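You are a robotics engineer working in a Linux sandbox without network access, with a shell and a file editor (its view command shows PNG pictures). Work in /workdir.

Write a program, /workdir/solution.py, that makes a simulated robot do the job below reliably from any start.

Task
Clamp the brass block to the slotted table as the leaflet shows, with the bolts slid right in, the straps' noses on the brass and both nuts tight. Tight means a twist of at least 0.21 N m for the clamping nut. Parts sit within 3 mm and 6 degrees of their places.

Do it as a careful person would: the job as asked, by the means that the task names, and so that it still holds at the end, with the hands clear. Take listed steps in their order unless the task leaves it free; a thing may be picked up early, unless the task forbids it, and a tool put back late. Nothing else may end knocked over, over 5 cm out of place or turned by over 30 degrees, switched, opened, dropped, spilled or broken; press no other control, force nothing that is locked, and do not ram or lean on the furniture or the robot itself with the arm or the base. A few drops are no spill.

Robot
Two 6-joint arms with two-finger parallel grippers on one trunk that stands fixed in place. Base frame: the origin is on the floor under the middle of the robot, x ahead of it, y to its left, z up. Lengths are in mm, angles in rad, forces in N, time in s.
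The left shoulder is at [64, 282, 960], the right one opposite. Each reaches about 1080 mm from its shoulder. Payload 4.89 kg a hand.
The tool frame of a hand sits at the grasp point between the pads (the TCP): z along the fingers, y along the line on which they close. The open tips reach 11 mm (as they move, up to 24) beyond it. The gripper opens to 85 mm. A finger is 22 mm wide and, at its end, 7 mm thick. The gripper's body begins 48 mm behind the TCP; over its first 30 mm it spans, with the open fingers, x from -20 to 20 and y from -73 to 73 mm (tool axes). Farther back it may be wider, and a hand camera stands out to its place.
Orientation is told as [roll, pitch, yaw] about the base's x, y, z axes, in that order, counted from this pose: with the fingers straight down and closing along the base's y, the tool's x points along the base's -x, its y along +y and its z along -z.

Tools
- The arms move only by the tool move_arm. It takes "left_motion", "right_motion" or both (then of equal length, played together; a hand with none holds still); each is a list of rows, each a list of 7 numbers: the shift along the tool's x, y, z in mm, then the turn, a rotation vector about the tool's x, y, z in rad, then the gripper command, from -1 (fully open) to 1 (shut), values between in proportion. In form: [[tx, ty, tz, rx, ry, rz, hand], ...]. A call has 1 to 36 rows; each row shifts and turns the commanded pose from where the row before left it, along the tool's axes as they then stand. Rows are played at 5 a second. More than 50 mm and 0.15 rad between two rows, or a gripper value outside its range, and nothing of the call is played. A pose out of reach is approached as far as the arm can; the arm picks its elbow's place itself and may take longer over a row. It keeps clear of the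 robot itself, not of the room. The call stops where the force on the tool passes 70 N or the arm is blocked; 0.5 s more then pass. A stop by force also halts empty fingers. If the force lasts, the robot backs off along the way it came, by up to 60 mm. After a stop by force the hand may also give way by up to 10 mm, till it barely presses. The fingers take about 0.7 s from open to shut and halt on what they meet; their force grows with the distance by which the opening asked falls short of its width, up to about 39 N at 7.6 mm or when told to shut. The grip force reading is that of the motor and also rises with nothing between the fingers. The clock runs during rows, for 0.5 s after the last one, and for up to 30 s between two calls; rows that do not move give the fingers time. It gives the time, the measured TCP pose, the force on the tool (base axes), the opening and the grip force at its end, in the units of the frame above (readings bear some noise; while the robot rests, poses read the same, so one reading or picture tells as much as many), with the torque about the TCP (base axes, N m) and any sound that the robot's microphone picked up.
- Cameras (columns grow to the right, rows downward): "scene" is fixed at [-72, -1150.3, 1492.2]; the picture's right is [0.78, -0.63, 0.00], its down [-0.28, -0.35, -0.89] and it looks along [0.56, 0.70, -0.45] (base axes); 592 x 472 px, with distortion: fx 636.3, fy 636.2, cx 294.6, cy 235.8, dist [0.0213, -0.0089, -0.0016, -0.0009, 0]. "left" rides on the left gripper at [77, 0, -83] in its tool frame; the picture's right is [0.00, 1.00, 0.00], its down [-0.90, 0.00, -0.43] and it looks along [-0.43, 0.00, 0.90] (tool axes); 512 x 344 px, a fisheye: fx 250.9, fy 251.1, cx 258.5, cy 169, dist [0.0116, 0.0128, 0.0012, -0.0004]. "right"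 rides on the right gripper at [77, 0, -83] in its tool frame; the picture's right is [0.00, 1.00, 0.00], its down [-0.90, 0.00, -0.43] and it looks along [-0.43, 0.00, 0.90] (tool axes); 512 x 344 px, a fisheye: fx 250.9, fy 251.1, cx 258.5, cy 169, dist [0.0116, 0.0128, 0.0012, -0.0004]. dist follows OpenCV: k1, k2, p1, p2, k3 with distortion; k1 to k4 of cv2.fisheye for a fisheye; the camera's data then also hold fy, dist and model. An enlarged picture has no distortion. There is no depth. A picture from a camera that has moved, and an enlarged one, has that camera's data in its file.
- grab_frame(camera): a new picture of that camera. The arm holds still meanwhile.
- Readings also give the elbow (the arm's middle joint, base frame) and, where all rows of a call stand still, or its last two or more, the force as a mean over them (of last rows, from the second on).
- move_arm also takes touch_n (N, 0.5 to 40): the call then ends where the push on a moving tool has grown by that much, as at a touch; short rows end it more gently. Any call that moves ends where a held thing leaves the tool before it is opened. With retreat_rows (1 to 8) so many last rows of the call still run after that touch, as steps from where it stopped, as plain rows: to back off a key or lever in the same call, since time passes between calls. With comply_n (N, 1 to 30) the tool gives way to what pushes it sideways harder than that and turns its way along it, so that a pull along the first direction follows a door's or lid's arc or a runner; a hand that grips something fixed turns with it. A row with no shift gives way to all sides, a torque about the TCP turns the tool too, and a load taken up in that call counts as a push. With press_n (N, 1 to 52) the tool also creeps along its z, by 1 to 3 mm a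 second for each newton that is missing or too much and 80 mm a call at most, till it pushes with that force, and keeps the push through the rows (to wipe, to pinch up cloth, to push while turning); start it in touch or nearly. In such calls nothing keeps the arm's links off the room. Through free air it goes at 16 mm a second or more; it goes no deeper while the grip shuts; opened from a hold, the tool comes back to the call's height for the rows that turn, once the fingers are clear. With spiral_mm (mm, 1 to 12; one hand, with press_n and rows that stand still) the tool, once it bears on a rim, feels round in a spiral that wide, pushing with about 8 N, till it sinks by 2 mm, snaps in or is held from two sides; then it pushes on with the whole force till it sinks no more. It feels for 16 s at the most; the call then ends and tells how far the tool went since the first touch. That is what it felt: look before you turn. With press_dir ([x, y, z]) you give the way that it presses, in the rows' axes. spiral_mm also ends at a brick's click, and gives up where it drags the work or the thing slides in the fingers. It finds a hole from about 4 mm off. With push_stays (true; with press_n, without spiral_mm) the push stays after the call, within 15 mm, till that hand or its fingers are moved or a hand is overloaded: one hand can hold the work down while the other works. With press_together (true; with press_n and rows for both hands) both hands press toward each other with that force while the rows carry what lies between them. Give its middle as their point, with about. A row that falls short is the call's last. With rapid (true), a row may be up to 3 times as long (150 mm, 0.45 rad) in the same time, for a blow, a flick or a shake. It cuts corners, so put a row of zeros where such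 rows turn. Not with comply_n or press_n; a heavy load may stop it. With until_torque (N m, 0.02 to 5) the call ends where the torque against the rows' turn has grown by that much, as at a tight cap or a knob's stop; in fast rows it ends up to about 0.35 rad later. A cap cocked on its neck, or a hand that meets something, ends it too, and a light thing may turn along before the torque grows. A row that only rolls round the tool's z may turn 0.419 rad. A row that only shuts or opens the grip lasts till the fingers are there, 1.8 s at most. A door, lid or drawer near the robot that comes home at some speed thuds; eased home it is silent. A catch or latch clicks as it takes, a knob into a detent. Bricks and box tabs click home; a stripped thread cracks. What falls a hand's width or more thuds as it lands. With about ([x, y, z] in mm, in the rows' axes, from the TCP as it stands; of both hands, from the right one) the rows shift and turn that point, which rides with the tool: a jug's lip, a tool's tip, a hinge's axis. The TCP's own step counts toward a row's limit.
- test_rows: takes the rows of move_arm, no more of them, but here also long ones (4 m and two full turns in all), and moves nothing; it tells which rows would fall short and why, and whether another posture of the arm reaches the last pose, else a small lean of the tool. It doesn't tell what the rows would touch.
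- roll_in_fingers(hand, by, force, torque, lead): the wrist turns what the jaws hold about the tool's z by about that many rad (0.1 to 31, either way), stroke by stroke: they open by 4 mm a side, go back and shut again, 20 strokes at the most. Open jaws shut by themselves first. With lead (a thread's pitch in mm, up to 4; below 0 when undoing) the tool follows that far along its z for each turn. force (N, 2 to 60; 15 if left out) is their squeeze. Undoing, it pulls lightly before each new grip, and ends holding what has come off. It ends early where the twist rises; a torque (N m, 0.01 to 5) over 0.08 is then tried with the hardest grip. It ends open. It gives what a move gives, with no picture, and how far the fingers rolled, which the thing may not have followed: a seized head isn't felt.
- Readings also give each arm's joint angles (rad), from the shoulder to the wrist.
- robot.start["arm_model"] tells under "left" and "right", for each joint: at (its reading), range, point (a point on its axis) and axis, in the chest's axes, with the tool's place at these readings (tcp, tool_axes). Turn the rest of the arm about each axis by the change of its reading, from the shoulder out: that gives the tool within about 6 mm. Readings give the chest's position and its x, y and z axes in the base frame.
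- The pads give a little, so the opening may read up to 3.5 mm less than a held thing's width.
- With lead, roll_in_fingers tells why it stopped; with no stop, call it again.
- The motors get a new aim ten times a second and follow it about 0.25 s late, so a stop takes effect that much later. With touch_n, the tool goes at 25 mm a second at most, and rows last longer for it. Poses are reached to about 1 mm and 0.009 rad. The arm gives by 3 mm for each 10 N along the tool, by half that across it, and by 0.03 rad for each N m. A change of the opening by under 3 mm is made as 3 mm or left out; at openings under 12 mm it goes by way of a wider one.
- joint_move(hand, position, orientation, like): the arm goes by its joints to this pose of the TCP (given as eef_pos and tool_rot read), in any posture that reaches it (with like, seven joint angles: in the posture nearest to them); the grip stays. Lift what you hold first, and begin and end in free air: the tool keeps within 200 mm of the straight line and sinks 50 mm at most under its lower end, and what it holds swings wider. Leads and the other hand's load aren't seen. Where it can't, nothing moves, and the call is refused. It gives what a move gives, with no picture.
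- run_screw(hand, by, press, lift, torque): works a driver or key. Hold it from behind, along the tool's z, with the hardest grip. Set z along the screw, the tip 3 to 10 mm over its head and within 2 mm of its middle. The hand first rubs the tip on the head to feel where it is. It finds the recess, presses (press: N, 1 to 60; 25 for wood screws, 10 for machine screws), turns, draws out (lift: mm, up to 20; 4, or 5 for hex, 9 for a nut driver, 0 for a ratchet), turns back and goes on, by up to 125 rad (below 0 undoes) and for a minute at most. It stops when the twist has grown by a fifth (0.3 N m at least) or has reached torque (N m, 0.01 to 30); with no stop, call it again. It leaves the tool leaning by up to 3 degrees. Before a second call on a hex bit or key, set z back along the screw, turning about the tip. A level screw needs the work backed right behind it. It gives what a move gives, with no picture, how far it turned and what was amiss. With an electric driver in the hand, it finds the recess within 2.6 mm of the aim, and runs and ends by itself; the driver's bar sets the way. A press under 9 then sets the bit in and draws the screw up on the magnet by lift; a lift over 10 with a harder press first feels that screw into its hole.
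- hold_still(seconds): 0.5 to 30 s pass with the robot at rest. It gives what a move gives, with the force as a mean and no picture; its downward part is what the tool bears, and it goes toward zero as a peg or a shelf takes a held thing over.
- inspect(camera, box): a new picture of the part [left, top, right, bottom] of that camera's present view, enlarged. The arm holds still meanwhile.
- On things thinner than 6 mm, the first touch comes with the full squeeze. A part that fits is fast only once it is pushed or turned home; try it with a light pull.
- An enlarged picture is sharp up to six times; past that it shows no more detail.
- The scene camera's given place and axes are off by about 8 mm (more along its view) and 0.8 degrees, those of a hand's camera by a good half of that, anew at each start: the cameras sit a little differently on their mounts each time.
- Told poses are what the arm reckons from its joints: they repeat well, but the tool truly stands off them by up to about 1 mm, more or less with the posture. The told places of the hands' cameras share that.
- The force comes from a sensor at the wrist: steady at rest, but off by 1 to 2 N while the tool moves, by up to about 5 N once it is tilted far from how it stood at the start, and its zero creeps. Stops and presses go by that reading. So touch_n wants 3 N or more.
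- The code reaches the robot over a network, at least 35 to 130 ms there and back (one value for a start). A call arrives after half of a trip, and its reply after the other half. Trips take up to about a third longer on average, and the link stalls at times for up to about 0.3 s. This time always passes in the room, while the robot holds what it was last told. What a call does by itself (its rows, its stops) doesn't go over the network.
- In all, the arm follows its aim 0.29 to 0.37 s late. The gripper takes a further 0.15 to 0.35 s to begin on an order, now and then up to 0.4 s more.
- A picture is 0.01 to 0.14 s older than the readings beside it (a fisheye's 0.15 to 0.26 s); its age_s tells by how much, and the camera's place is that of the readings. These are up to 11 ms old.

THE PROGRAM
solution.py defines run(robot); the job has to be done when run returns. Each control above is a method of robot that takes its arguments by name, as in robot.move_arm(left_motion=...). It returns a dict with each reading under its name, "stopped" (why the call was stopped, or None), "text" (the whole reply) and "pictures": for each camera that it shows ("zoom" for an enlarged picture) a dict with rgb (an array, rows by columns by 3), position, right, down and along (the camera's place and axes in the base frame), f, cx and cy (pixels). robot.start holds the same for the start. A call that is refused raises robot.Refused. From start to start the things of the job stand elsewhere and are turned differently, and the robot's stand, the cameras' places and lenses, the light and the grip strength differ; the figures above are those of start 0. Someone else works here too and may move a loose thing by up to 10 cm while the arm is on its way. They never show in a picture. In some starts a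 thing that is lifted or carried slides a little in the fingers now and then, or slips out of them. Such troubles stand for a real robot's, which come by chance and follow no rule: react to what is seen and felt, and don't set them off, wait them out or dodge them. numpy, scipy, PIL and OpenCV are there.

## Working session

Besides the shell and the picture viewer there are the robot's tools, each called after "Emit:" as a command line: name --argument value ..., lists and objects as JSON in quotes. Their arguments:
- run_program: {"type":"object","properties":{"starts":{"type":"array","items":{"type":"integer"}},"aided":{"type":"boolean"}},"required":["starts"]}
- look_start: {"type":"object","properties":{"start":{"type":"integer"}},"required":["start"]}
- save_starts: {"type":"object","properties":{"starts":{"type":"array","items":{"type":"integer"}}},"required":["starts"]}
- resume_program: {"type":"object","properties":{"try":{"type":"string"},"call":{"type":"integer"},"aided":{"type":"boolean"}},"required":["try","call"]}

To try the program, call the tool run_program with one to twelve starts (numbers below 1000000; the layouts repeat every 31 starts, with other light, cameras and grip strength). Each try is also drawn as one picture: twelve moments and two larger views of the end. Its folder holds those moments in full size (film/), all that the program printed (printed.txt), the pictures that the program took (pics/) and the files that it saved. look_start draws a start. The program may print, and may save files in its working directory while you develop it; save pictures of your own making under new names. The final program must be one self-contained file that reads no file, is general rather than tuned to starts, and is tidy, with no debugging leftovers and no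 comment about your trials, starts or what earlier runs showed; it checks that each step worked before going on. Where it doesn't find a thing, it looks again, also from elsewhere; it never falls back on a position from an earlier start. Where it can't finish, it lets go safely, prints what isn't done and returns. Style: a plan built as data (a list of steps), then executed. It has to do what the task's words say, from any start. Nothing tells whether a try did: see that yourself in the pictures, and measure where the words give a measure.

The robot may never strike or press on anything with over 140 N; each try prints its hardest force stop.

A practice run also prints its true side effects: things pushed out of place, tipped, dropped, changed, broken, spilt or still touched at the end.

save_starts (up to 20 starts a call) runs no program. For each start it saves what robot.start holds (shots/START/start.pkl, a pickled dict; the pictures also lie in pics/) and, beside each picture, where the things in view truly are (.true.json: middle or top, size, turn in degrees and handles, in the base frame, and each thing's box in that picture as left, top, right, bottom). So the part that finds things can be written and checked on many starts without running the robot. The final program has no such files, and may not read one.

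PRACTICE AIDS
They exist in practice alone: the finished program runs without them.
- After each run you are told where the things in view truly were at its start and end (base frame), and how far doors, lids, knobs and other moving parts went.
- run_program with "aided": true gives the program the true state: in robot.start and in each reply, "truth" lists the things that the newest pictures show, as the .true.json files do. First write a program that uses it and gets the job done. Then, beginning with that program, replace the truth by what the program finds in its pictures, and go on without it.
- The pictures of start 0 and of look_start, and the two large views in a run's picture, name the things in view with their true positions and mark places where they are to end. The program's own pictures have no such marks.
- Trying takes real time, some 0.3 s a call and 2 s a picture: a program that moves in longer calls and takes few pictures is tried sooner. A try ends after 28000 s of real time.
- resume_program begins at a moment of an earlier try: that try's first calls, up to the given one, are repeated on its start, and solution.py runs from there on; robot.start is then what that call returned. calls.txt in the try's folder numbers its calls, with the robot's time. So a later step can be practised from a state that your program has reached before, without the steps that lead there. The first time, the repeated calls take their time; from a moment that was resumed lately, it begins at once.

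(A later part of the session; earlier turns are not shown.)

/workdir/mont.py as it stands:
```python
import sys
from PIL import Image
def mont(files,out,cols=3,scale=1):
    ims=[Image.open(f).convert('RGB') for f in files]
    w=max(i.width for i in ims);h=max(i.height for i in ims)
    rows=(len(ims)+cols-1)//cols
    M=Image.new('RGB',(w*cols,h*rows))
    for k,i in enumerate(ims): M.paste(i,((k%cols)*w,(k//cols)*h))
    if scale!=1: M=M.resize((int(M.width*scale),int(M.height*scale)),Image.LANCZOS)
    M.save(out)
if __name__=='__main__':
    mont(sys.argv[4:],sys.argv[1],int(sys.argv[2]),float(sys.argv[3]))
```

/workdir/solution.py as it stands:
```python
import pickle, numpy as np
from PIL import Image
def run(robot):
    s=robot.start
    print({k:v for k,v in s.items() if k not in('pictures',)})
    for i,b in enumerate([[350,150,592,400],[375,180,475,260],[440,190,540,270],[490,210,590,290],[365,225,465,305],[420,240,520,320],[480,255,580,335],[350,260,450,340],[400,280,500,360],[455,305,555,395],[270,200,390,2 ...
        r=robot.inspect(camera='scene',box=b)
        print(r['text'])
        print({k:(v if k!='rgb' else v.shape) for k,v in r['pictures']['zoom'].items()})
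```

View /workdir/tmp/m.png

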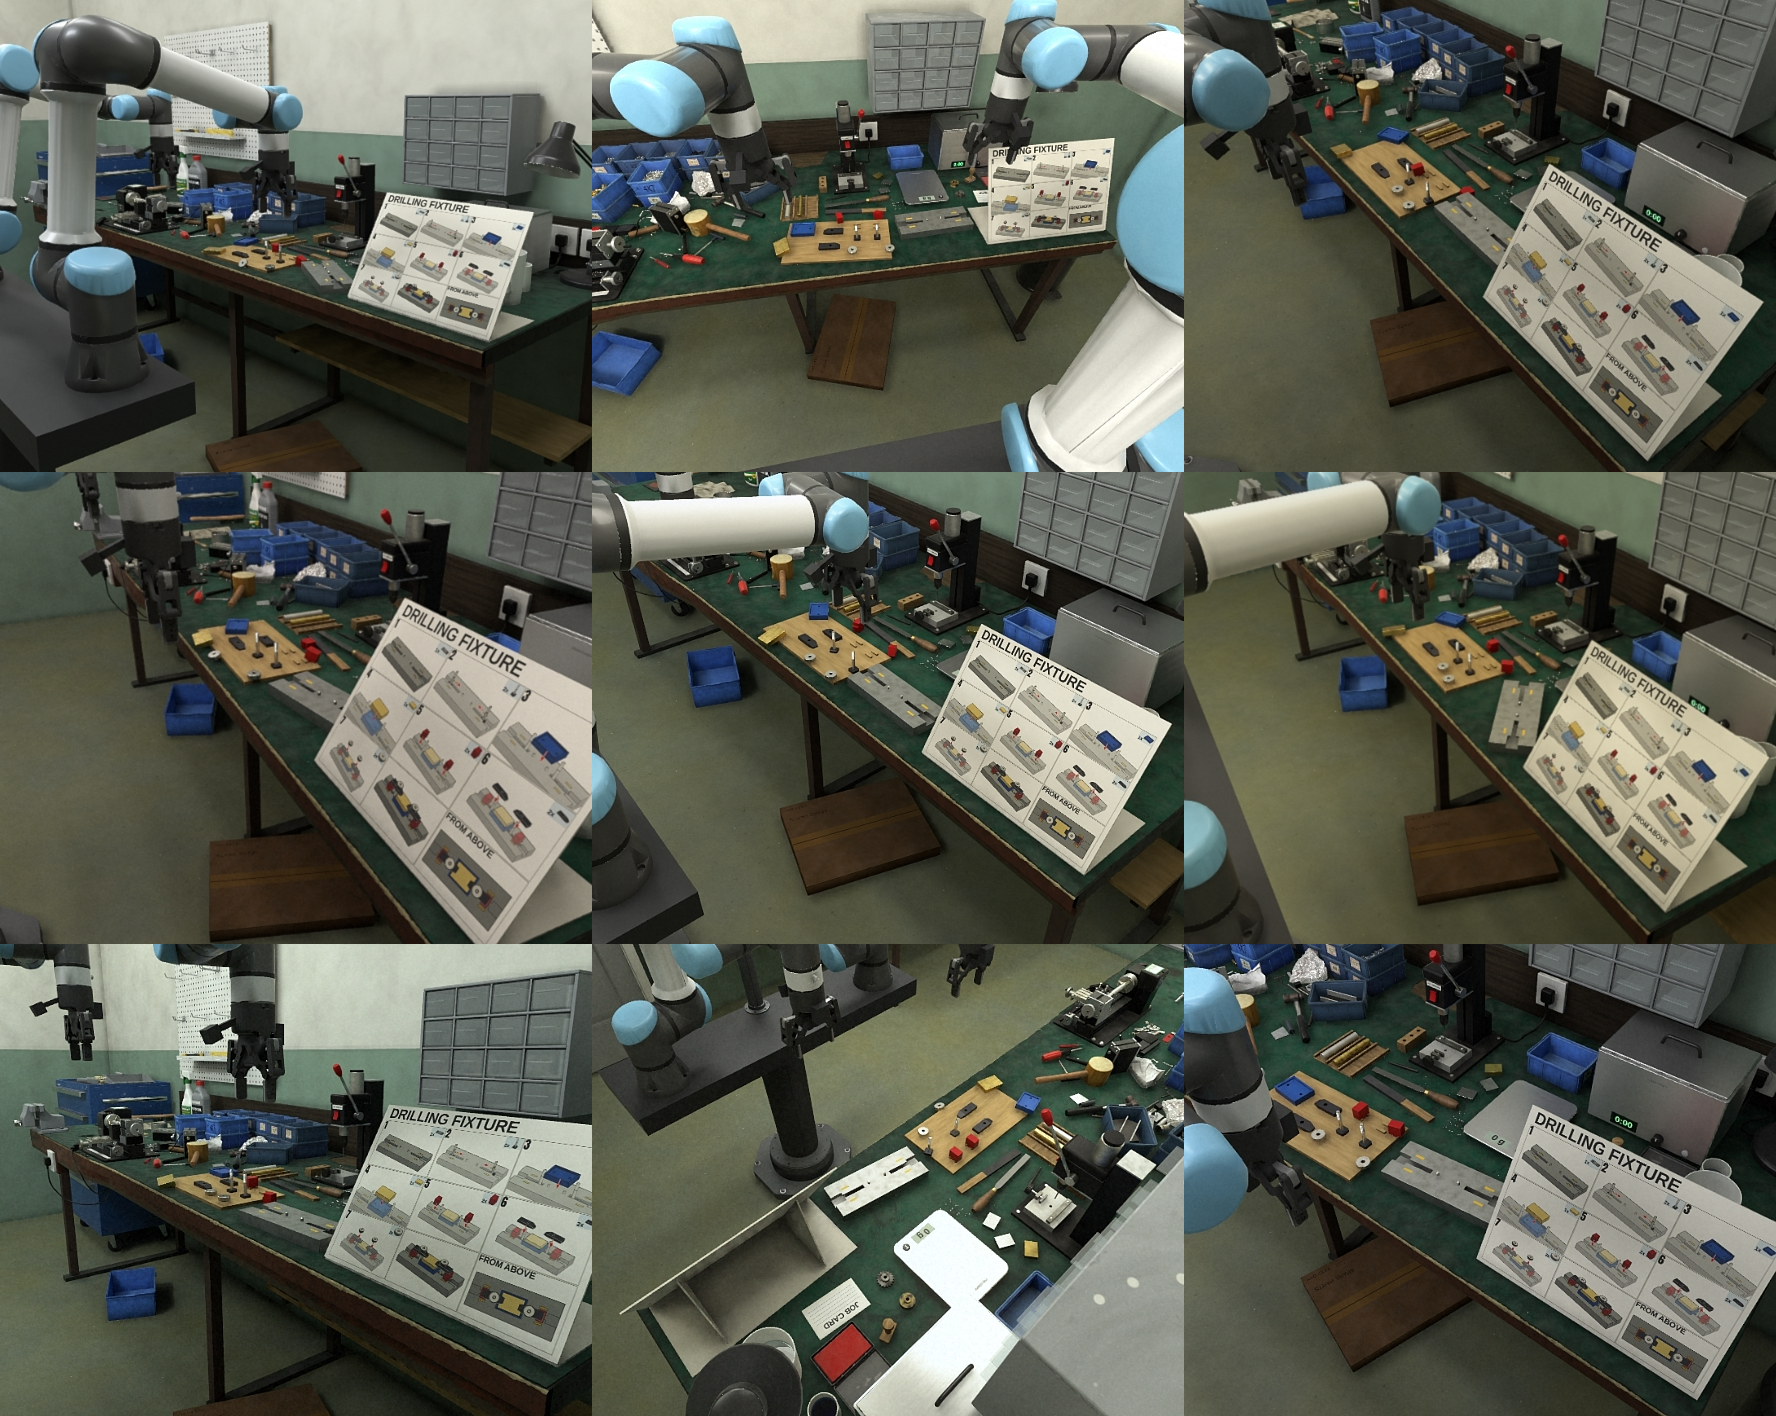

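```bash
cd /workdir; python3 - <<'E'
import json,pickle
for s in range(20):
    d={}
    for c in ('scene','left','right'):
        for t in json.load(open(f'shots/{s}/pics/000_{c}.true.json'))['things']:
            if 'size' not in t:
                if s<2: print(t)
                continue
            d[(t['name'],tuple(t['centre']))]=t
    st=pickle.load(open(f'shots/{s}/start.pkl','rb'))
    print('---',s,st['left_eef_pos'],st['right_eef_pos'])
    ab={'brass block':'BR','clamp set board':'board','clamping nut':'N','heel block':'H','nest plate':'P','slot bolt':'B','slotted table':'T','strap clamp':'S'}
    print('; '.join(f"{ab.get(t['name'],t['name'])} {','.join(str(int(v)) for v in t['centre'])} {[int(v) for v in t['size']] if s<3 else ''} y{t['yaw']:.0f}{' t%d'%t['tilt'] if t['tilt'] else ''}" for k,t in sorted(d.items()) if 'screwd' not in t['name']))
E
```

```text
--- 0 [570.2, 299.3, 1086.9] [515.4, -220.4, 1071.0]
BR 704,296,794 [64, 44, 14] y180 t12; board 807,143,787 [340, 184, 14] y-90; N 691,-42,786 [29, 29, 13] y-28; N 692,110,786 [29, 29, 13] y-43; H 866,15,805 [20, 30, 29] y-90; H 884,136,803 [20, 30, 29] y81; P 797,267,796 [76, 54, 15] y127; B 807,81,818 [22, 21, 59] y-90; B 811,-6,818 [22, 21, 59] y-85; T 800,-187,797 [254, 100, 34] y-87; S 772,170,794 [67, 24, 10] y90; S 842,161,794 [67, 24, 10] y-90
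{'name': 'tailstock handwheel', 'centre': [826.0, 712.0, 883.0], 'handles': [[831.0, 695.0, 868.0]], 'moves': 'turns', 'axis': [0.0, 1.0, 0.0], 'pivot': [826.0, 715.0, 884.0], 'now': -0.0, 'shut_open': [0.0, 360.0], 'box': [157, 201, 167, 212]}
{'name': 'tailstock handwheel', 'centre': [826.0, 712.0, 883.0], 'handles': [[831.0, 695.0, 868.0]], 'moves': 'turns', 'axis': [0.0, 1.0, 0.0], 'pivot': [826.0, 715.0, 884.0], 'now': -0.0, 'shut_open': [0.0, 360.0], 'box': [443, 239, 476, 272]}
{'name': 'tailstock handwheel', 'centre': [826.0, 712.0, 883.0], 'handles': [[831.0, 695.0, 868.0]], 'moves': 'turns', 'axis': [0.0, 1.0, 0.0], 'pivot': [826.0, 715.0, 884.0], 'now': -0.0, 'shut_open': [0.0, 360.0]}
--- 1 [644.1, 362.7, 1026.0] [579.6, -281.2, 1025.6]
BR 760,257,796 [64, 44, 14] y-61; board 834,138,787 [340, 184, 14] y-88; N 739,68,792 [29, 29, 13] y43 t47; N 761,-33,795 [29, 29, 13] y-21; H 877,-45,796 [20, 30, 29] y5 t21; H 916,122,803 [20, 30, 29] y118; P 917,291,796 [76, 54, 15] y17; B 836,76,818 [22, 21, 59] y-88; B 839,10,818 [22, 21, 59] y-88; T 830,-209,797 [254, 100, 34] y60; S 798,163,794 [67, 24, 10] y92; S 868,156,794 [67, 24, 10] y-88; t-handle key 895,534,784 [100, 60, 13] y-35 t3
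--- 2 [542.3, 142.0, 1118.8] [606.8, -368.0, 1126.9]
BR 735,193,795 [64, 44, 14] y15 t15; board 749,16,787 [340, 184, 14] y-95; N 674,-142,795 [29, 29, 13] y-117; N 685,-25,795 [29, 29, 13] y-144; H 838,6,803 [20, 30, 29] y-81; H 842,-131,796 [20, 30, 29] y-44 t19; leaflet 750,-675,913 [420, 193, 265] y-90; P 808,129,796 [76, 54, 15] y-95; B 737,-111,818 [22, 21, 59] y-95; B 743,-45,818 [22, 21, 59] y-95; T 778,-314,797 [254, 100, 34] y93; S 717,46,794 [67, 24, 10] y85; S 785,31,794 [67, 24, 10] y-95
--- 3 [505.3, 242.6, 1091.2] [525.1, -195.8, 1084.0]
BR 807,318,794  y-96 t12; N 825,-20,795  y170; N 837,55,795  y140; H 922,93,804  y77 t8; H 975,-54,790  y-102 t90; P 966,301,796  y-65; B 878,-26,818  y-10; B 883,73,818  y-90; T 916,-195,797  y-91; S 848,162,794  y90; S 918,153,794  y-90
--- 4 [536.5, 161.2, 1096.6] [541.2, -426.0, 1026.6]
BR 740,74,794  y81 t15; N 737,-27,788  y-90 t15; N 775,-178,795  y-175; H 929,-149,804  y36 t17; H 964,-55,790  y4 t90; leaflet 846,-719,913  y-90; P 844,114,796  y-116; B 826,-72,818  y100; B 842,-143,818  y-90; T 855,-358,797  y-78; S 807,12,794  y90; S 877,3,794  y-90
--- 5 [536.4, 163.4, 1056.2] [645.5, -345.3, 1078.6]
BR 694,93,795  y-175 t13; board 792,-15,787  y-90; N 707,-164,795  y-80; N 711,-66,795  y15; H 899,-171,796  y132 t22; H 910,-8,795  y109 t90; P 871,128,796  y-127; B 770,-174,818  y89; B 787,-66,818  y-146; T 775,-332,797  y-91; S 757,11,794  y90; S 827,2,794  y-90
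--- 6 [622.8, 335.9, 1134.4] [540.2, -147.6, 1126.9]
BR 711,368,795  y160 t14; board 789,190,787  y-90; N 721,52,795  y99; N 737,113,795  y-137; H 875,21,803  y50; H 905,145,795  y-90 t90; P 879,342,796  y-62; B 788,62,818  y-90; B 789,128,818  y-90; T 791,-161,797  y-130; S 754,217,794  y90; S 824,208,794  y-90
--- 7 [546.6, 124.7, 1128.2] [686.4, -399.4, 1066.5]
BR 745,146,795  y70 t14; N 785,-102,795  y-90; N 785,-36,795  y-90; H 872,-169,795  y12 t90; H 905,-35,805  y-90; leaflet 850,-725,913  y-90; P 924,146,796  y89; B 845,-102,818  y-90; B 845,-36,818  y-90; T 805,-358,797  y-86; S 810,53,794  y90; S 880,44,794  y-90
--- 8 [598.5, 285.7, 1059.2] [532.1, -176.2, 1067.7]
BR 731,298,796  y-104; board 792,135,787  y-90; N 690,119,789  y-94 t18; N 732,7,795  y-90; H 852,7,805  y-90; H 852,73,805  y-90; P 859,318,794  y-73 t9; B 790,-31,818  y-152; B 792,73,818  y-90; T 772,-202,797  y-99; S 757,162,794  y90; S 827,152,794  y-90
--- 9 [546.9, 123.3, 1088.5] [502.8, -337.9, 1100.1]
BR 771,196,795  y-66 t12; board 832,22,787  y-88; N 791,-146,795  y-57; N 791,-15,795  y2; H 894,-38,805  y-88; H 902,-136,803  y17; P 858,138,796  y85; B 834,-40,818  y-88; B 837,-106,818  y-88; T 855,-317,797  y-84; S 796,48,794  y92; S 867,41,794  y-88
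--- 10 [644.5, 282.0, 1048.6] [513.3, -297.9, 1078.7]
BR 684,228,796  y-86; board 740,114,787  y-86; N 648,21,792  y-38 t42; N 708,-91,786  y-61; H 789,-24,804  y-53 t10; H 864,95,790  y-7 t90; P 800,261,796  y5; sheet offcut 896,405,781  y-90; B 744,-26,818  y103; B 745,52,818  y-86; T 734,-267,797  y-91; S 703,138,794  y94; S 774,134,794  y-86; t-handle key 795,485,784  y-35 t3; wooden mallet 840,446,811  y-90
--- 11 [605.4, 202.0, 1047.7] [529.7, -183.1, 1131.0]
aluminium bar 945,239,791  y87 t90; brass bar 945,196,791  y86 t90; BR 644,259,794  y100 t15; board 741,85,787  y-91; N 658,-61,795  y-53; N 677,35,795  y-177; H 799,-44,805  y-91; H 866,49,790  y-178 t90; P 786,231,796  y95; B 739,-42,818  y-91; B 740,23,818  y-91; T 780,-232,797  y-86; S 707,113,794  y89; S 777,102,794  y-91; t-handle key 795,485,784  y-35 t3
--- 12 [629.8, 273.5, 1079.9] [575.1, -205.5, 1064.8]
BR 773,252,796  y24; board 842,114,787  y-93; N 756,55,795  y-7; N 785,-30,795  y18; H 891,-56,803  y-3; H 898,49,805  y-93; P 881,266,796  y-27; B 834,-14,818  y-93; B 838,52,818  y-93; T 809,-245,797  y-84; S 808,143,794  y87; S 878,130,794  y-93
--- 13 [509.0, 234.5, 1085.9] [641.9, -375.6, 1093.6]
BR 772,190,796  y-159; N 800,11,795  y-90; N 806,-61,795  y-138; H 920,11,805  y-90; H 925,-84,803  y40; leaflet 821,-618,913  y-90; P 761,82,795  y-83 t14; B 860,-55,818  y-90; B 860,11,818  y-90; T 871,-256,797  y-106; S 825,99,794  y90; S 895,90,794  y-90
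--- 14 [639.2, 341.2, 1102.1] [580.8, -195.2, 1096.6]
BR 779,277,796  y-141; board 835,136,787  y-93; N 763,70,795  y114; N 770,-16,795  y97; H 905,-34,803  y63; H 913,121,803  y-70; P 939,190,795  y-101 t13; B 829,8,818  y-93; B 832,74,818  y-93; T 860,-206,797  y-103; S 801,164,794  y87; S 871,152,794  y-93
--- 15 [626.8, 334.5, 1059.5] [632.1, -246.9, 1036.1]
BR 760,348,795  y-120 t12; board 840,175,787  y-88; N 749,15,793  y-33 t47; N 783,111,795  y-88; H 905,49,805  y-88; H 957,123,790  y143 t90; leaflet 850,-525,913  y-90; P 884,294,796  y-88; B 843,113,818  y-88; B 845,47,818  y-88; T 832,-154,797  y-108; S 804,200,794  y92; S 875,194,794  y-88
--- 16 [585.9, 268.5, 1046.1] [526.3, -192.0, 1048.0]
aluminium bar 945,289,791  y87 t90; brass bar 945,246,791  y86 t90; BR 654,240,794  y113 t12; board 751,156,787  y-94; N 658,101,795  y-137; N 681,4,795  y103; H 803,24,805  y-94; H 835,114,803  y-18; P 758,286,796  y39; B 743,17,818  y92; B 747,94,818  y-94; T 738,-216,797  y-87; S 718,185,794  y86; S 787,171,794  y-94; t-handle key 795,534,784  y-35 t3
--- 17 [576.3, 288.6, 1074.6] [526.4, -192.9, 1060.4]
BR 743,319,793  y121 t11; board 842,135,787  y-90; N 760,118,795  y-91; N 776,-43,791  y92 t37; H 904,-32,803  y-19; H 949,126,796  y134 t23; P 928,280,796  y-179; B 852,67,818  y20; B 859,-8,818  y138; T 794,-198,797  y-92; S 807,162,794  y90; S 877,152,794  y-90
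--- 18 [521.6, 205.9, 1111.1] [688.5, -294.1, 1035.8]
BR 810,169,796  y175; board 842,35,787  y-90; N 760,-15,795  y-70; N 782,-93,795  y-90; H 915,-160,790  y-123 t90; H 958,-22,790  y-2 t90; leaflet 850,-675,913  y-90; P 919,216,795  y115 t9; B 842,-93,818  y-90; B 842,-27,818  y-90; T 820,-299,797  y-80; S 807,61,794  y90; S 877,52,794  y-90
--- 19 [550.9, 103.6, 1079.0] [566.5, -313.9, 1061.8]
BR 674,159,794  y-20 t13; board 760,-20,787  y-90; N 660,-50,791  y-10 t36; N 691,-171,795  y-123; H 816,-179,803  y22; H 820,-82,805  y-90; P 808,155,795  y18 t12; B 760,-82,818  y-90; B 761,-185,818  y32; T 712,-351,797  y-79; S 725,6,794  y90; S 795,-3,794  y-90
```

```bash
cd /workdir
cat > base.py <<'E'
import numpy as np, time
from scipy.spatial.transform import Rotation as Rot
R0=np.diag([-1.,1,-1])
def rv(v): return Rot.from_rotvec(v).as_matrix()
def eul(r,p,y): return Rot.from_euler('xyz',[r,p,y]).as_matrix()@R0
class D:
    def __init__(s,robot):
        s.r=robot; s.last=robot.start; s.g={'left':-1,'right':-1}
    def pose(s,h):
        return np.array(s.last[h+'_eef_pos'],float),eul(*s.last[h+'_tool_rot'])
    def go(s,h,p,R=None,g=None,step=40,astep=.13,**kw):
        p0,Ra=s.pose(h); p=np.array(p,float)
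        if R is None: R=Ra
        if g is not None: s.g[h]=g
        w=Rot.from_matrix(Ra.T@R).as_rotvec()
        n=int(max(1,np.ceil(np.linalg.norm(p-p0)/step),np.ceil(np.linalg.norm(w)/astep)))
        rows=[]
        for i in range(n):
            Ri=Ra@rv(w*i/n)
            rows.append([*map(float,Ri.T@(p-p0)/n),*map(float,w/n),s.g[h]])
        t=time.time()
        s.last=s.r.move_arm(**{h+'_motion':rows},**kw)
        p1,R1=s.pose(h)
        print('go',h,np.round(p,1),'err',np.round(p1-p,1),np.round(Rot.from_matrix(R1@R.T).as_rotvec(),3),'F',s.last[h+'_contact_force'],'gap',s.last[h+'_finger_gap'],s.last['stopped'],'t',s.last['time_s'],'real %.1f'%(time.time()-t))
        return s.last
    def zoom(s,h,P,half):
        p,R=s.pose(h)
        c=p+R@np.array([77,0,-83.]); al=R@np.array([-.43,0,.903]); ri=R[:,1]; do=R@np.array([-.903,0,-.43])
        v=np.array(P)-c; x,y,z=v@ri,v@do,v@al
        r=np.hypot(x,y); th=np.arctan2(r,z)
        u,w=258.5+250.9*th*x/r,169+250.9*th*y/r
        t=time.time()
        b=[int(u-half),int(w-half*.67),int(u+half),int(w+half*.67)]
        o=s.r.inspect(camera=h,box=b)
        print('zoom',b,o['text'],'real %.1f'%(time.time()-t))
        return o
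E
cp base.py solution.py; cat >> solution.py <<'E'
def run(robot):
    d=D(robot)
    r=d.go('right',[720,-187,950],eul(0,0,0))
    print(r['text']); print(list(r.keys()),list(r['pictures']))
    d.zoom('right',[800,-187,806],170)
    d.zoom('right',[800,-187,806],60)
    d.zoom('right',[797,-110,806],60)
    d.go('right',[800,-90,860],eul(0,0,0))
    d.zoom('right',[797,-90,806],70)
    d.go('right',[780,-80,900],eul(0,0,0))
    d.go('right',[796,-100,900],eul(-0.7,0,0)@rv([0,0,1.57]))
    d.zoom('right',[797,-80,800],50)
    d.go('right',[700,-200,1000],eul(0,0,0))
    for P,h in (([797,267,796],70),([772,170,794],60),([692,110,786],43),([866,15,805],43),([807,81,818],70),([704,296,794],60)):
        d.go('left',[P[0]-30,P[1],900],eul(0,0,0))
        d.zoom('left',P,h)
    print(robot.test_rows(left_motion=[[-300,0,0,0,0,0,-1]]))
E
```

```text
(no output)
```

Emit:
run_program --starts '[0]'

```text
start 0: the program ran to its end; ended at 23 s after 23 calls; force stops 0; side effects: none; picture: runs/003_start0/film.png
truly, at the start (base frame, mm): slotted table middle [800.0, -187.0, 797.0], turned -87.0 degrees; nest plate middle [797.0, 267.0, 796.0], turned 127.0 degrees; brass block middle [704.0, 296.0, 794.0], turned 180.0 degrees; slot bolt middle [807.0, 81.0, 818.0], turned -90.0 degrees; heel block middle [884.0, 136.0, 803.0], turned 81.0 degrees; strap clamp middle [772.0, 170.0, 794.0], turned 90.0 degrees; slot bolt middle [811.0, -6.0, 818.0], turned -85.0 degrees; heel block middle [866.0, 15.0, 805.0], turned -90.0 degrees; strap clamp middle [842.0, 161.0, 794.0], turned -90.0 degrees; clamping nut middle [692.0, 110.0, 786.0], turned -43.0 degrees; clamping nut middle [691.0, -42.0, 786.0], turned -28.0 degrees; clamp set board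 middle [807.0, 143.0, 787.0], turned -90.0 degrees; large screwdriver middle [794.0, 592.0, 792.0], turned -112.0 degrees
truly, at the end (base frame, mm): slotted table middle [800.0, -187.0, 797.0], turned -87.0 degrees; nest plate middle [797.0, 267.0, 796.0], turned 127.0 degrees; brass block middle [704.0, 296.0, 794.0], turned 180.0 degrees; slot bolt middle [807.0, 81.0, 818.0], turned -90.0 degrees; heel block middle [884.0, 136.0, 803.0], turned 81.0 degrees; strap clamp middle [772.0, 170.0, 794.0], turned 90.0 degrees; slot bolt middle [811.0, -6.0, 818.0], turned -85.0 degrees; heel block middle [866.0, 15.0, 805.0], turned -90.0 degrees; strap clamp middle [842.0, 161.0, 794.0], turned -90.0 degrees; clamping nut middle [692.0, 110.0, 786.0], turned -43.0 degrees; clamping nut middle [691.0, -42.0, 786.0], turned -28.0 degrees; clamp set board middle [807.0, 143.0, 787.0], turned -90.0 degrees; large screwdriver middle [794.0, 592.0, 792.0], turned -112.0 degrees; t-handle key middle [845.0, 534.0, 784.0], turned -35.0 degrees; digital scale tare button middle [959.0, -280.0, 799.0], slid to -0.0 (shut 0.0, open 2.0); sheet offcut middle [946.0, 455.0, 781.0], turned -90.0 degrees
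truly, parts that move: digital scale tare button slides from 0 (shut) to 2 (open) mm: -0 at the start, -0 to -0 on the way, -0 at the end; table clamp screw turns from 0 (shut) to 360 (open) degrees: 0 at the start, 0 to 0 on the way, 0 at the end
18, 250] 4.05 times; it has an f, cx and cy of its own real 0.4
zoom [267, 166, 387, 246] 3.75 times; it has an f, cx and cy of its own real 0.4
go right [800. -90. 860.] err [0.7 0.1 0.8] [-0.002  0.001  0.   ] F [0.5, -0.4, 0.5] gap 85.3 None t 4.0 real 0.5
zoom [188, 133, 328, 227] 3.50 times; it has an f, cx and cy of its own real 0.5
go right [780. -80. 900.] err [-0.9 -0.8  0. ] [ 0.    -0.002  0.   ] F [0.1, 0.1, 0.0] gap 85.3 None t 5.2 real 0.4
go right [ 796. -100.  900.] err [0.5 0.6 0.4] [-0.    -0.006 -0.   ] F [0.1, 0.1, 1.6] gap 85.3 None t 8.6 real 1.2
zoom [208, 19, 308, 86] 4.46 times; it has an f, cx and cy of its own real 0.5
go right [ 700. -200. 1000.] err [ 0.1  0.4 -0.4] [0.005 0.    0.   ] F [0.5, 0.0, 0.0] gap 85.3 None t 12.2 real 1.0
go left [767. 267. 900.] err [-0.8  0.4  0.1] [0.    0.001 0.   ] F [-0.1, 0.6, -0.2] gap 85.3 None t 14.4 real 0.8
zoom [188, 141, 328, 235] 3.48 times; it has an f, cx and cy of its own real 0.4
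go left [742. 170. 900.] err [ 0.  -0.2 -0.1] [ 0.    -0.002  0.   ] F [0.1, 0.1, 0.7] gap 85.3 None t 15.9 real 0.4
zoom [198, 146, 318, 226] 4.12 times; it has an f, cx and cy of its own real 0.4
go left [662. 110. 900.] err [ 0.2  0.4 -0.2] [ 0.    -0.004  0.   ] F [-0.2, 0.5, 0.2] gap 85.3 None t 17.3 real 0.4
zoom [215, 152, 301, 210] 5.85 times; it has an f, cx and cy of its own real 0.5
go left [836.  15. 900.] err [ 0.4 -0.9 -1.1] [ 0.005  0.007 -0.   ] F [-0.5, -0.1, 0.4] gap 85.3 None t 19.2 real 0.6
zoom [216, 165, 302, 223] 5.81 times; it has an f, cx and cy of its own real 0.4
go left [777.  81. 900.] err [ 0.   0.5 -0.4] [-0.002 -0.002 -0.   ] F [0.0, -0.6, 0.4] gap 85.3 None t 20.7 real 0.4
zoom [188, 155, 328, 248] 3.45 times; it has an f, cx and cy of its own real 0.4
go left [674. 296. 900.] err [-0.7 -0.5  0.1] [-0.004 -0.002 -0.   ] F [0.5, -0.6, 0.2] gap 85.3 None t 22.7 real 0.5
zoom [199, 146, 319, 227] 4.12 times; it has an f, cx and cy of its own real 0.5
{'stopped': None, 'text': 'left hand would fall short: row 1 (row 1: joint 3 at its end (1 is at the shoulder); short by 16.0 mm and 0.0 rad; no clear posture reaches the last pose from here; it does with the tool turned by [0.367, -0.367, 0.0] rad about the base axes)', 'left hand would fall short': 'row 1 (row 1: joint 3 at its end (1 is at the shoulder); short by 16.0 mm and 0.0 rad; no clear posture reaches the last pose from here; it does with the tool turned by [0.367, -0.367, 0.0] rad about the base axes)', 'pictures': {}}
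```

```bash
cd /workdir; head -c 2200 runs/003_start0/printed.txt; ls runs/003_start0/pics | grep png | tr '\n' ' '; cat runs/003_start0/calls.txt | cut -c1-150 | head -5; python3 mont.py tmp/m.png 3 1.2 runs/003_start0/pics/*zoom.png
```

```text
go right [ 720. -187.  950.] err [-0.3  0.4 -0.4] [0.    0.001 0.   ] F [0.8, -0.1, 0.5] gap 85.3 None t 2.2 real 0.6
time_s: 2.2
left_eef_pos: [570.2, 299.4, 1086.9]
left_tool_rot: [-0.002, -0.002, 0.0]
left_contact_force: [-0.2, 0.4, 0.4]
left_wrist_torque: [-0.06, -0.04, -0.01]
left_finger_gap: 85.3
left_grasp_force: 0.1
left_joint angles: [-0.026, 0.044, 0.0, 1.67, 1.714, 1.569, -0.026]
left_elbow: [79.0, 413.9, 1385.0]
right_eef_pos: [719.7, -186.6, 949.6]
right_tool_rot: [0.0, 0.001, 0.0]
right_contact_force: [0.8, -0.1, 0.5]
right_wrist_torque: [0.01, 0.12, -0.01]
right_finger_gap: 85.3
right_grasp_force: 0.0
right_joint angles: [0.147, 0.539, 0.0, 1.377, 1.913, 1.571, 0.148]
right_elbow: [275.0, -381.0, 1325.1]
right joints allow a turn about the tool's z of: [2.793, -3.142]
chest position: [0.2, -0.1, 960.2]
chest axes: [[1.0, 0.0001, -0.0001], [-0.0001, 1.0, 0.0], [0.0001, 0.0, 1.0]]
['stopped', 'text', 'time_s', 'left_eef_pos', 'left_tool_rot', 'left_contact_force', 'left_wrist_torque', 'left_finger_gap', 'left_grasp_force', 'left_joint angles', 'left_elbow', 'right_eef_pos', 'right_tool_rot', 'right_contact_force', 'right_wrist_torque', 'right_finger_gap', 'right_grasp_force', 'right_joint angles', 'right_elbow', "right joints allow a turn about the tool's z of", 'chest position', 'chest axes', 'pictures'] []
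zoom [88, 95, 428, 323] 1.10 times; it has an f, cx and cy of its own real 0.6
zoom [198, 169, 318, 250] 4.05 times; it has an f, cx and cy of its own real 0.4
zoom [267, 166, 387, 246] 3.75 times; it has an f, cx and cy of its own real 0.4
go right [800. -90. 860.] err [0.7 0.1 0.8] [-0.002  0.001  0.   ] F [0.5, -0.4, 0.5] gap 85.3 None t 4.0 real 0.5
zoom [188, 133, 328, 227] 3.50 times; it has an f, cx and cy of its own real 0.5
go right [780. -80. 900.] err [-0.9 -0.8  0. ] [ 0.    -0.002  0.   ] F [0.1, 0.1, 0.0] gap 85.3 None t 5.2 real 0.4
go right [ 796. -100.  900.] err [0.5 0.6 0.4] [-0.    -0.006 -0.   ] F [0.1, 0.1, 1.6] gap 85.3 None t 8.6 real 1.2
zoom [208, 19, 308, 86] 4.46 times; it has an f, cx and cy of its own real 0.5
go right [ 700. -200. 1000.] err [ 0.1  0.4 -0.4] [0.005 0.    0.   ] F [0.5, 0.0, 0.0] gap 85.3 None t 12.000_left.png 000_right.png 000_scene.png 002_zoom.png 003_zoom.png 004_zoom.png 006_zoom.png 010_zoom.png 014_zoom.png 016_zoom.png 019_zoom.png 021_zoom.png 023_zoom.png 026_zoom.png 1 2.2 s move_arm
2 2.2 s inspect
3 2.3 s inspect
4 2.4 s inspect
5 4.0 s move_arm
```

View /workdir/tmp/m.png

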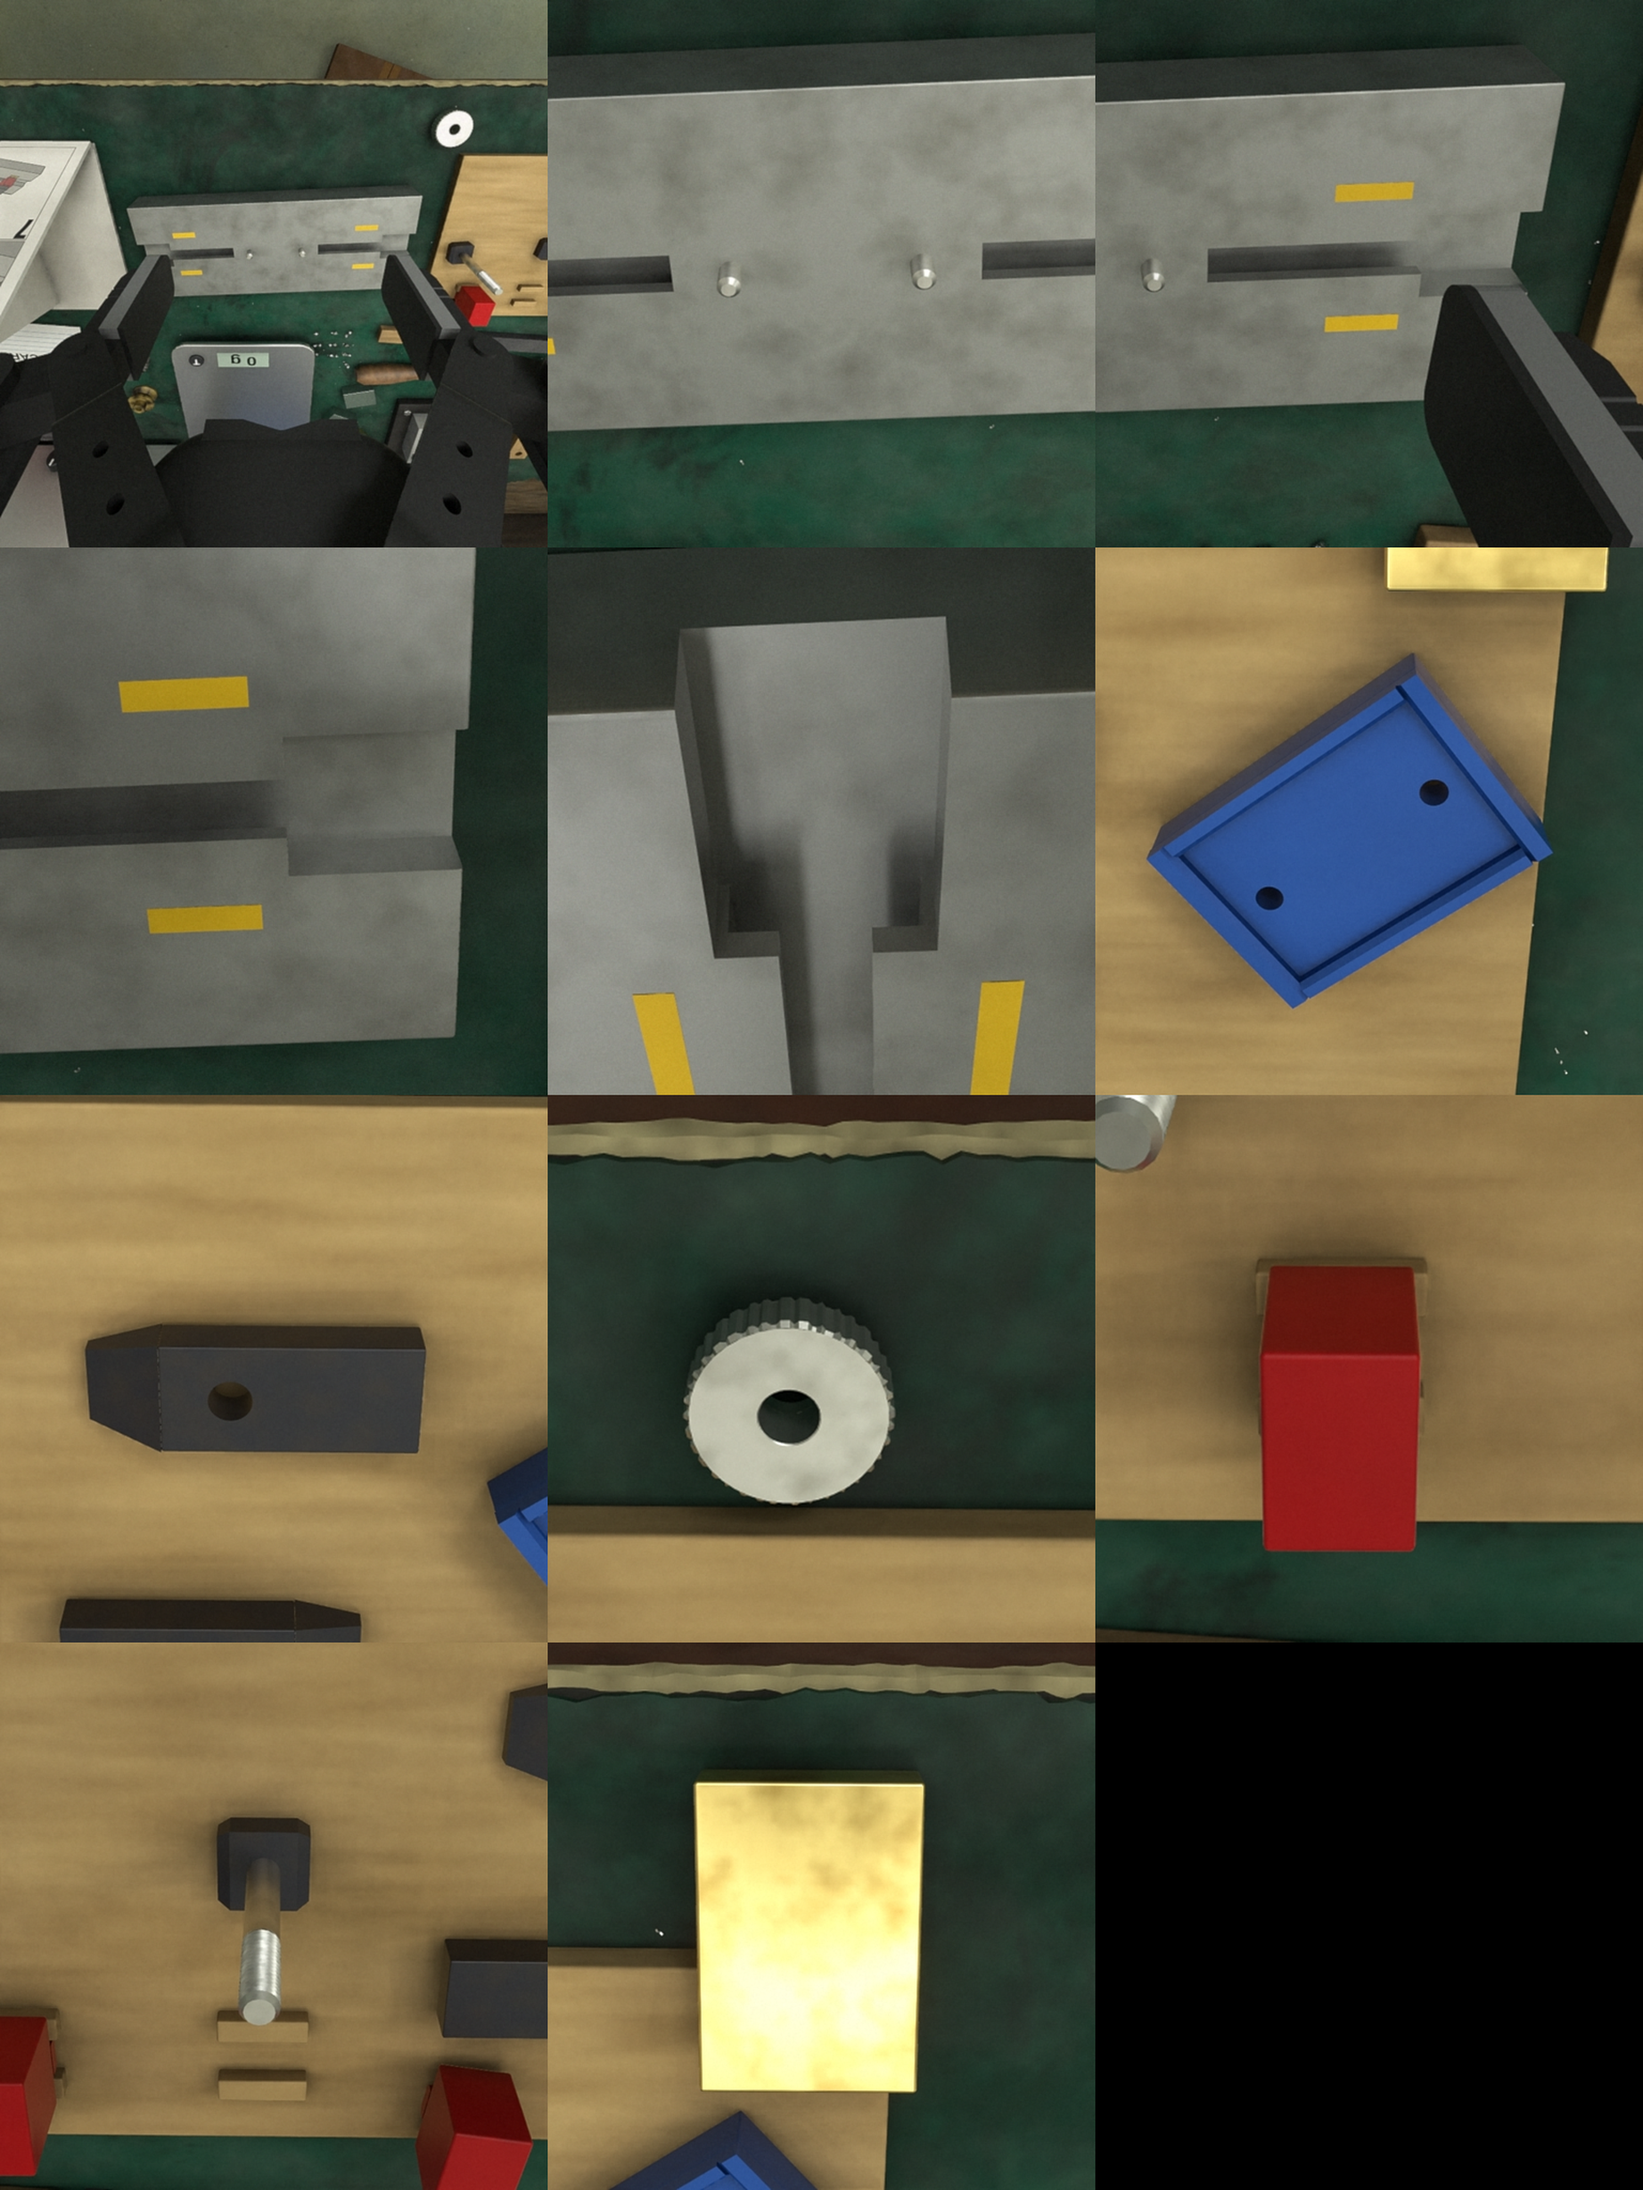

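```bash
cd /workdir; cat runs/003_start0/pics/004_zoom.json; echo; cat runs/003_start0/pics/003_zoom.json; echo; cp base.py solution.py; cat >> solution.py <<'E'
def run(robot):
    d=D(robot)
    def show(r,h='right'): print('   ',r[h+'_eef_pos'],r[h+'_tool_rot'],r[h+'_contact_force'],r[h+'_finger_gap'],r[h+'_grasp_force'],r['stopped'],r['time_s']); d.last=r
    d.go('right',[720,-187,950],eul(0,0,0))
    print('zero rows')
    for i in range(3): show(robot.move_arm(right_motion=[[0,0,0,0,0,0,-1]]))
    print('0.3 steps')
    for i in range(6): show(robot.move_arm(right_motion=[[.3,0,0,0,0,0,-1]]))
    print('rot steps')
    for i in range(4): show(robot.move_arm(right_motion=[[0,0,0,0.003,0,0,-1]]))
    print('corr')
    for P in ([780,-100,900],[850,-200,870]):
        for i in range(4): d.go('right',P,eul(0,0,0))
    print('tips')
    for g in (-1,-.5,-.2,0,.3,.6,1):
        d.go('right',[700,-187,825],eul(0,0,0),g=g)
        show(robot.move_arm(right_motion=[[0,0,0,0,0,0,g]]*4))
        show(robot.move_arm(right_motion=[[0,0,2,0,0,0,g]]*20,touch_n=4))
        print(d.last['text'][:200] if g==1 else '')
    d.go('right',[650,-60,1000],eul(0,0,0),g=-1)
    d.go('left',[650,330,1000],eul(-1.15,0,0)@rv([0,0,-1.57]))
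    for yaw in (0,1.57):
      for g in (-1,.3,1):
        d.go('right',[650,-60,1000],eul(0,0,yaw),g=g)
        show(robot.move_arm(right_motion=[[0,0,0,0,0,0,g]]*4))
        d.zoom('left',[650,-60,1075],75)
    robot.grab_frame(camera='left')
E
```

```text
{"position": [643.3, -186.0, 1032.6], "right": [-0.0001, 1.0, 0.001], "down": [0.9028, -0.0003, 0.4301], "along": [0.4301, 0.001, -0.9028], "f": 939.9, "cx": -32.1, "cy": 99.2, "age_s": 0.202}
{"position": [643.4, -186.1, 1032.5], "right": [-0.0001, 1.0, 0.0009], "down": [0.9031, -0.0003, 0.4294], "along": [0.4294, 0.0009, -0.9031], "f": 1015.4, "cx": 258.1, "cy": 83.0, "age_s": 0.189}
```

Emit:
run_program --starts '[0]'

```text
start 0: the program crashed; ended at 79 s after 48 calls; force stops 0; side effects: none; picture: runs/004_start0/film.png
truly, at the start (base frame, mm): slotted table middle [800.0, -187.0, 797.0], turned -87.0 degrees; nest plate middle [797.0, 267.0, 796.0], turned 127.0 degrees; brass block middle [704.0, 296.0, 794.0], turned 180.0 degrees; slot bolt middle [807.0, 81.0, 818.0], turned -90.0 degrees; heel block middle [884.0, 136.0, 803.0], turned 81.0 degrees; strap clamp middle [772.0, 170.0, 794.0], turned 90.0 degrees; slot bolt middle [811.0, -6.0, 818.0], turned -85.0 degrees; heel block middle [866.0, 15.0, 805.0], turned -90.0 degrees; strap clamp middle [842.0, 161.0, 794.0], turned -90.0 degrees; clamping nut middle [692.0, 110.0, 786.0], turned -43.0 degrees; clamping nut middle [691.0, -42.0, 786.0], turned -28.0 degrees; clamp set board middle [807.0, 143.0, 787.0], turned -90.0 degrees; large screwdriver middle [794.0, 592.0, 792.0], turned -112.0 degrees
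truly, at the end (base frame, mm): slotted table middle [800.0, -187.0, 797.0], turned -87.0 degrees; nest plate middle [797.0, 267.0, 796.0], turned 127.0 degrees; brass block middle [704.0, 296.0, 794.0], turned 180.0 degrees; slot bolt middle [807.0, 81.0, 818.0], turned -90.0 degrees; heel block middle [884.0, 136.0, 803.0], turned 81.0 degrees; strap clamp middle [772.0, 170.0, 794.0], turned 90.0 degrees; slot bolt middle [811.0, -6.0, 818.0], turned -85.0 degrees; heel block middle [866.0, 15.0, 805.0], turned -90.0 degrees; strap clamp middle [842.0, 161.0, 794.0], turned -90.0 degrees; clamping nut middle [692.0, 110.0, 786.0], turned -43.0 degrees; clamping nut middle [691.0, -42.0, 786.0], turned -28.0 degrees; clamp set board middle [807.0, 143.0, 787.0], turned -90.0 degrees; large screwdriver middle [794.0, 592.0, 792.0], turned -112.0 degrees; t-handle key middle [845.0, 534.0, 784.0], turned -35.0 degrees; emery stick middle [941.0, 45.0, 785.0], turned 85.0 degrees; sheet offcut middle [946.0, 455.0, 781.0], turned -90.0 degrees
truly, parts that move: digital scale tare button slides from 0 (shut) to 2 (open) mm: -0 at the start, -0 to -0 on the way, -0 at the end; drill lever turns from 0 (shut) to 72 (open) degrees: -0 at the start, -0 to -0 on the way, -0 at the end
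.2] [0.0, 0.0, -0.004] [0.3, -0.6, -0.2] 30.5 0.1 None 55.1
    [700.0, -186.8, 803.6] [0.0, 0.0, -0.004] [0.5, -0.1, 1.0] 30.5 0.1 stopped in row 13 (right hand): the force on the tool changed by as much as was asked; the commanded pose now lies on the row's line, as far along as the tool got 58.3

go right [ 700. -187.  825.] err [-0.2  0.3 -0.4] [0.    0.    0.005] F [1.0, 0.7, -0.2] gap 17.3 None t 60.0 real 0.6
    [699.8, -186.7, 824.5] [0.0, 0.0, 0.005] [1.0, 0.9, -0.3] 17.3 0.1 None 61.5
    [699.4, -186.9, 804.2] [0.0, 0.0, 0.005] [0.4, 0.7, 1.2] 17.3 0.0 stopped in row 13 (right hand): the force on the tool changed by as much as was asked; the commanded pose now lies on the row's line, as far along as the tool got 64.7

go right [ 700. -187.  825.] err [ 0.4 -0.4 -0.2] [ 0.     0.    -0.004] F [0.4, 0.4, -0.7] gap 0.0 None t 66.3 real 0.6
    [700.4, -187.4, 824.7] [0.0, 0.0, -0.004] [0.4, 0.5, -0.7] 0.0 27.9 None 67.9
    [700.5, -187.7, 804.1] [0.0, 0.0, -0.004] [1.1, 0.1, 1.3] 0.0 28.0 stopped in row 13 (right hand): the force on the tool changed by as much as was asked; the commanded pose now lies on the row's line, as far along as the tool got 71.0
time_s: 71.0
left_eef_pos: [570.1, 299.3, 1087.0]
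left_tool_rot: [-0.002, -0.002, 0.0]
left_contact_force: [0.0, 0.3, 0.1]
left_wrist_torque: [-0.04, -0.02, 0.0]
left_finger_gap: 85.3
left_grasp_force
go right [ 650.  -60. 1000.] err [-0.4  0.1 -0.4] [ 0.004 -0.    -0.003] F [0.1, 0.4, -0.1] gap 85.3 None t 73.0 real 0.7
go left [ 650.  330. 1000.] err [0.  0.8 0.2] [-0.002 -0.     0.   ] F [0.7, 2.3, 0.5] gap 85.3 None t 76.8 real 0.9
go right [ 650.  -60. 1000.] err [ 0.6 -0.4 -0.3] [-0.002 -0.005  0.005] F [0.2, 0.5, -0.2] gap 85.3 None t 77.8 real 0.4
    [650.6, -60.4, 999.7] [0.0, -0.005, 0.005] [0.4, 0.6, -0.3] 85.3 0.1 None 79.3
Traceback (most recent call last):
  File "solution.py", line 62, in run
    d.zoom('left',[650,-60,1075],75)
    ~~~~~~^^^^^^^^^^^^^^^^^^^^^^^^^^
  File "solution.py", line 34, in zoom
    o=s.r.inspect(camera=h,box=b)
Refused: -81 is not a number from 0 to 344
```

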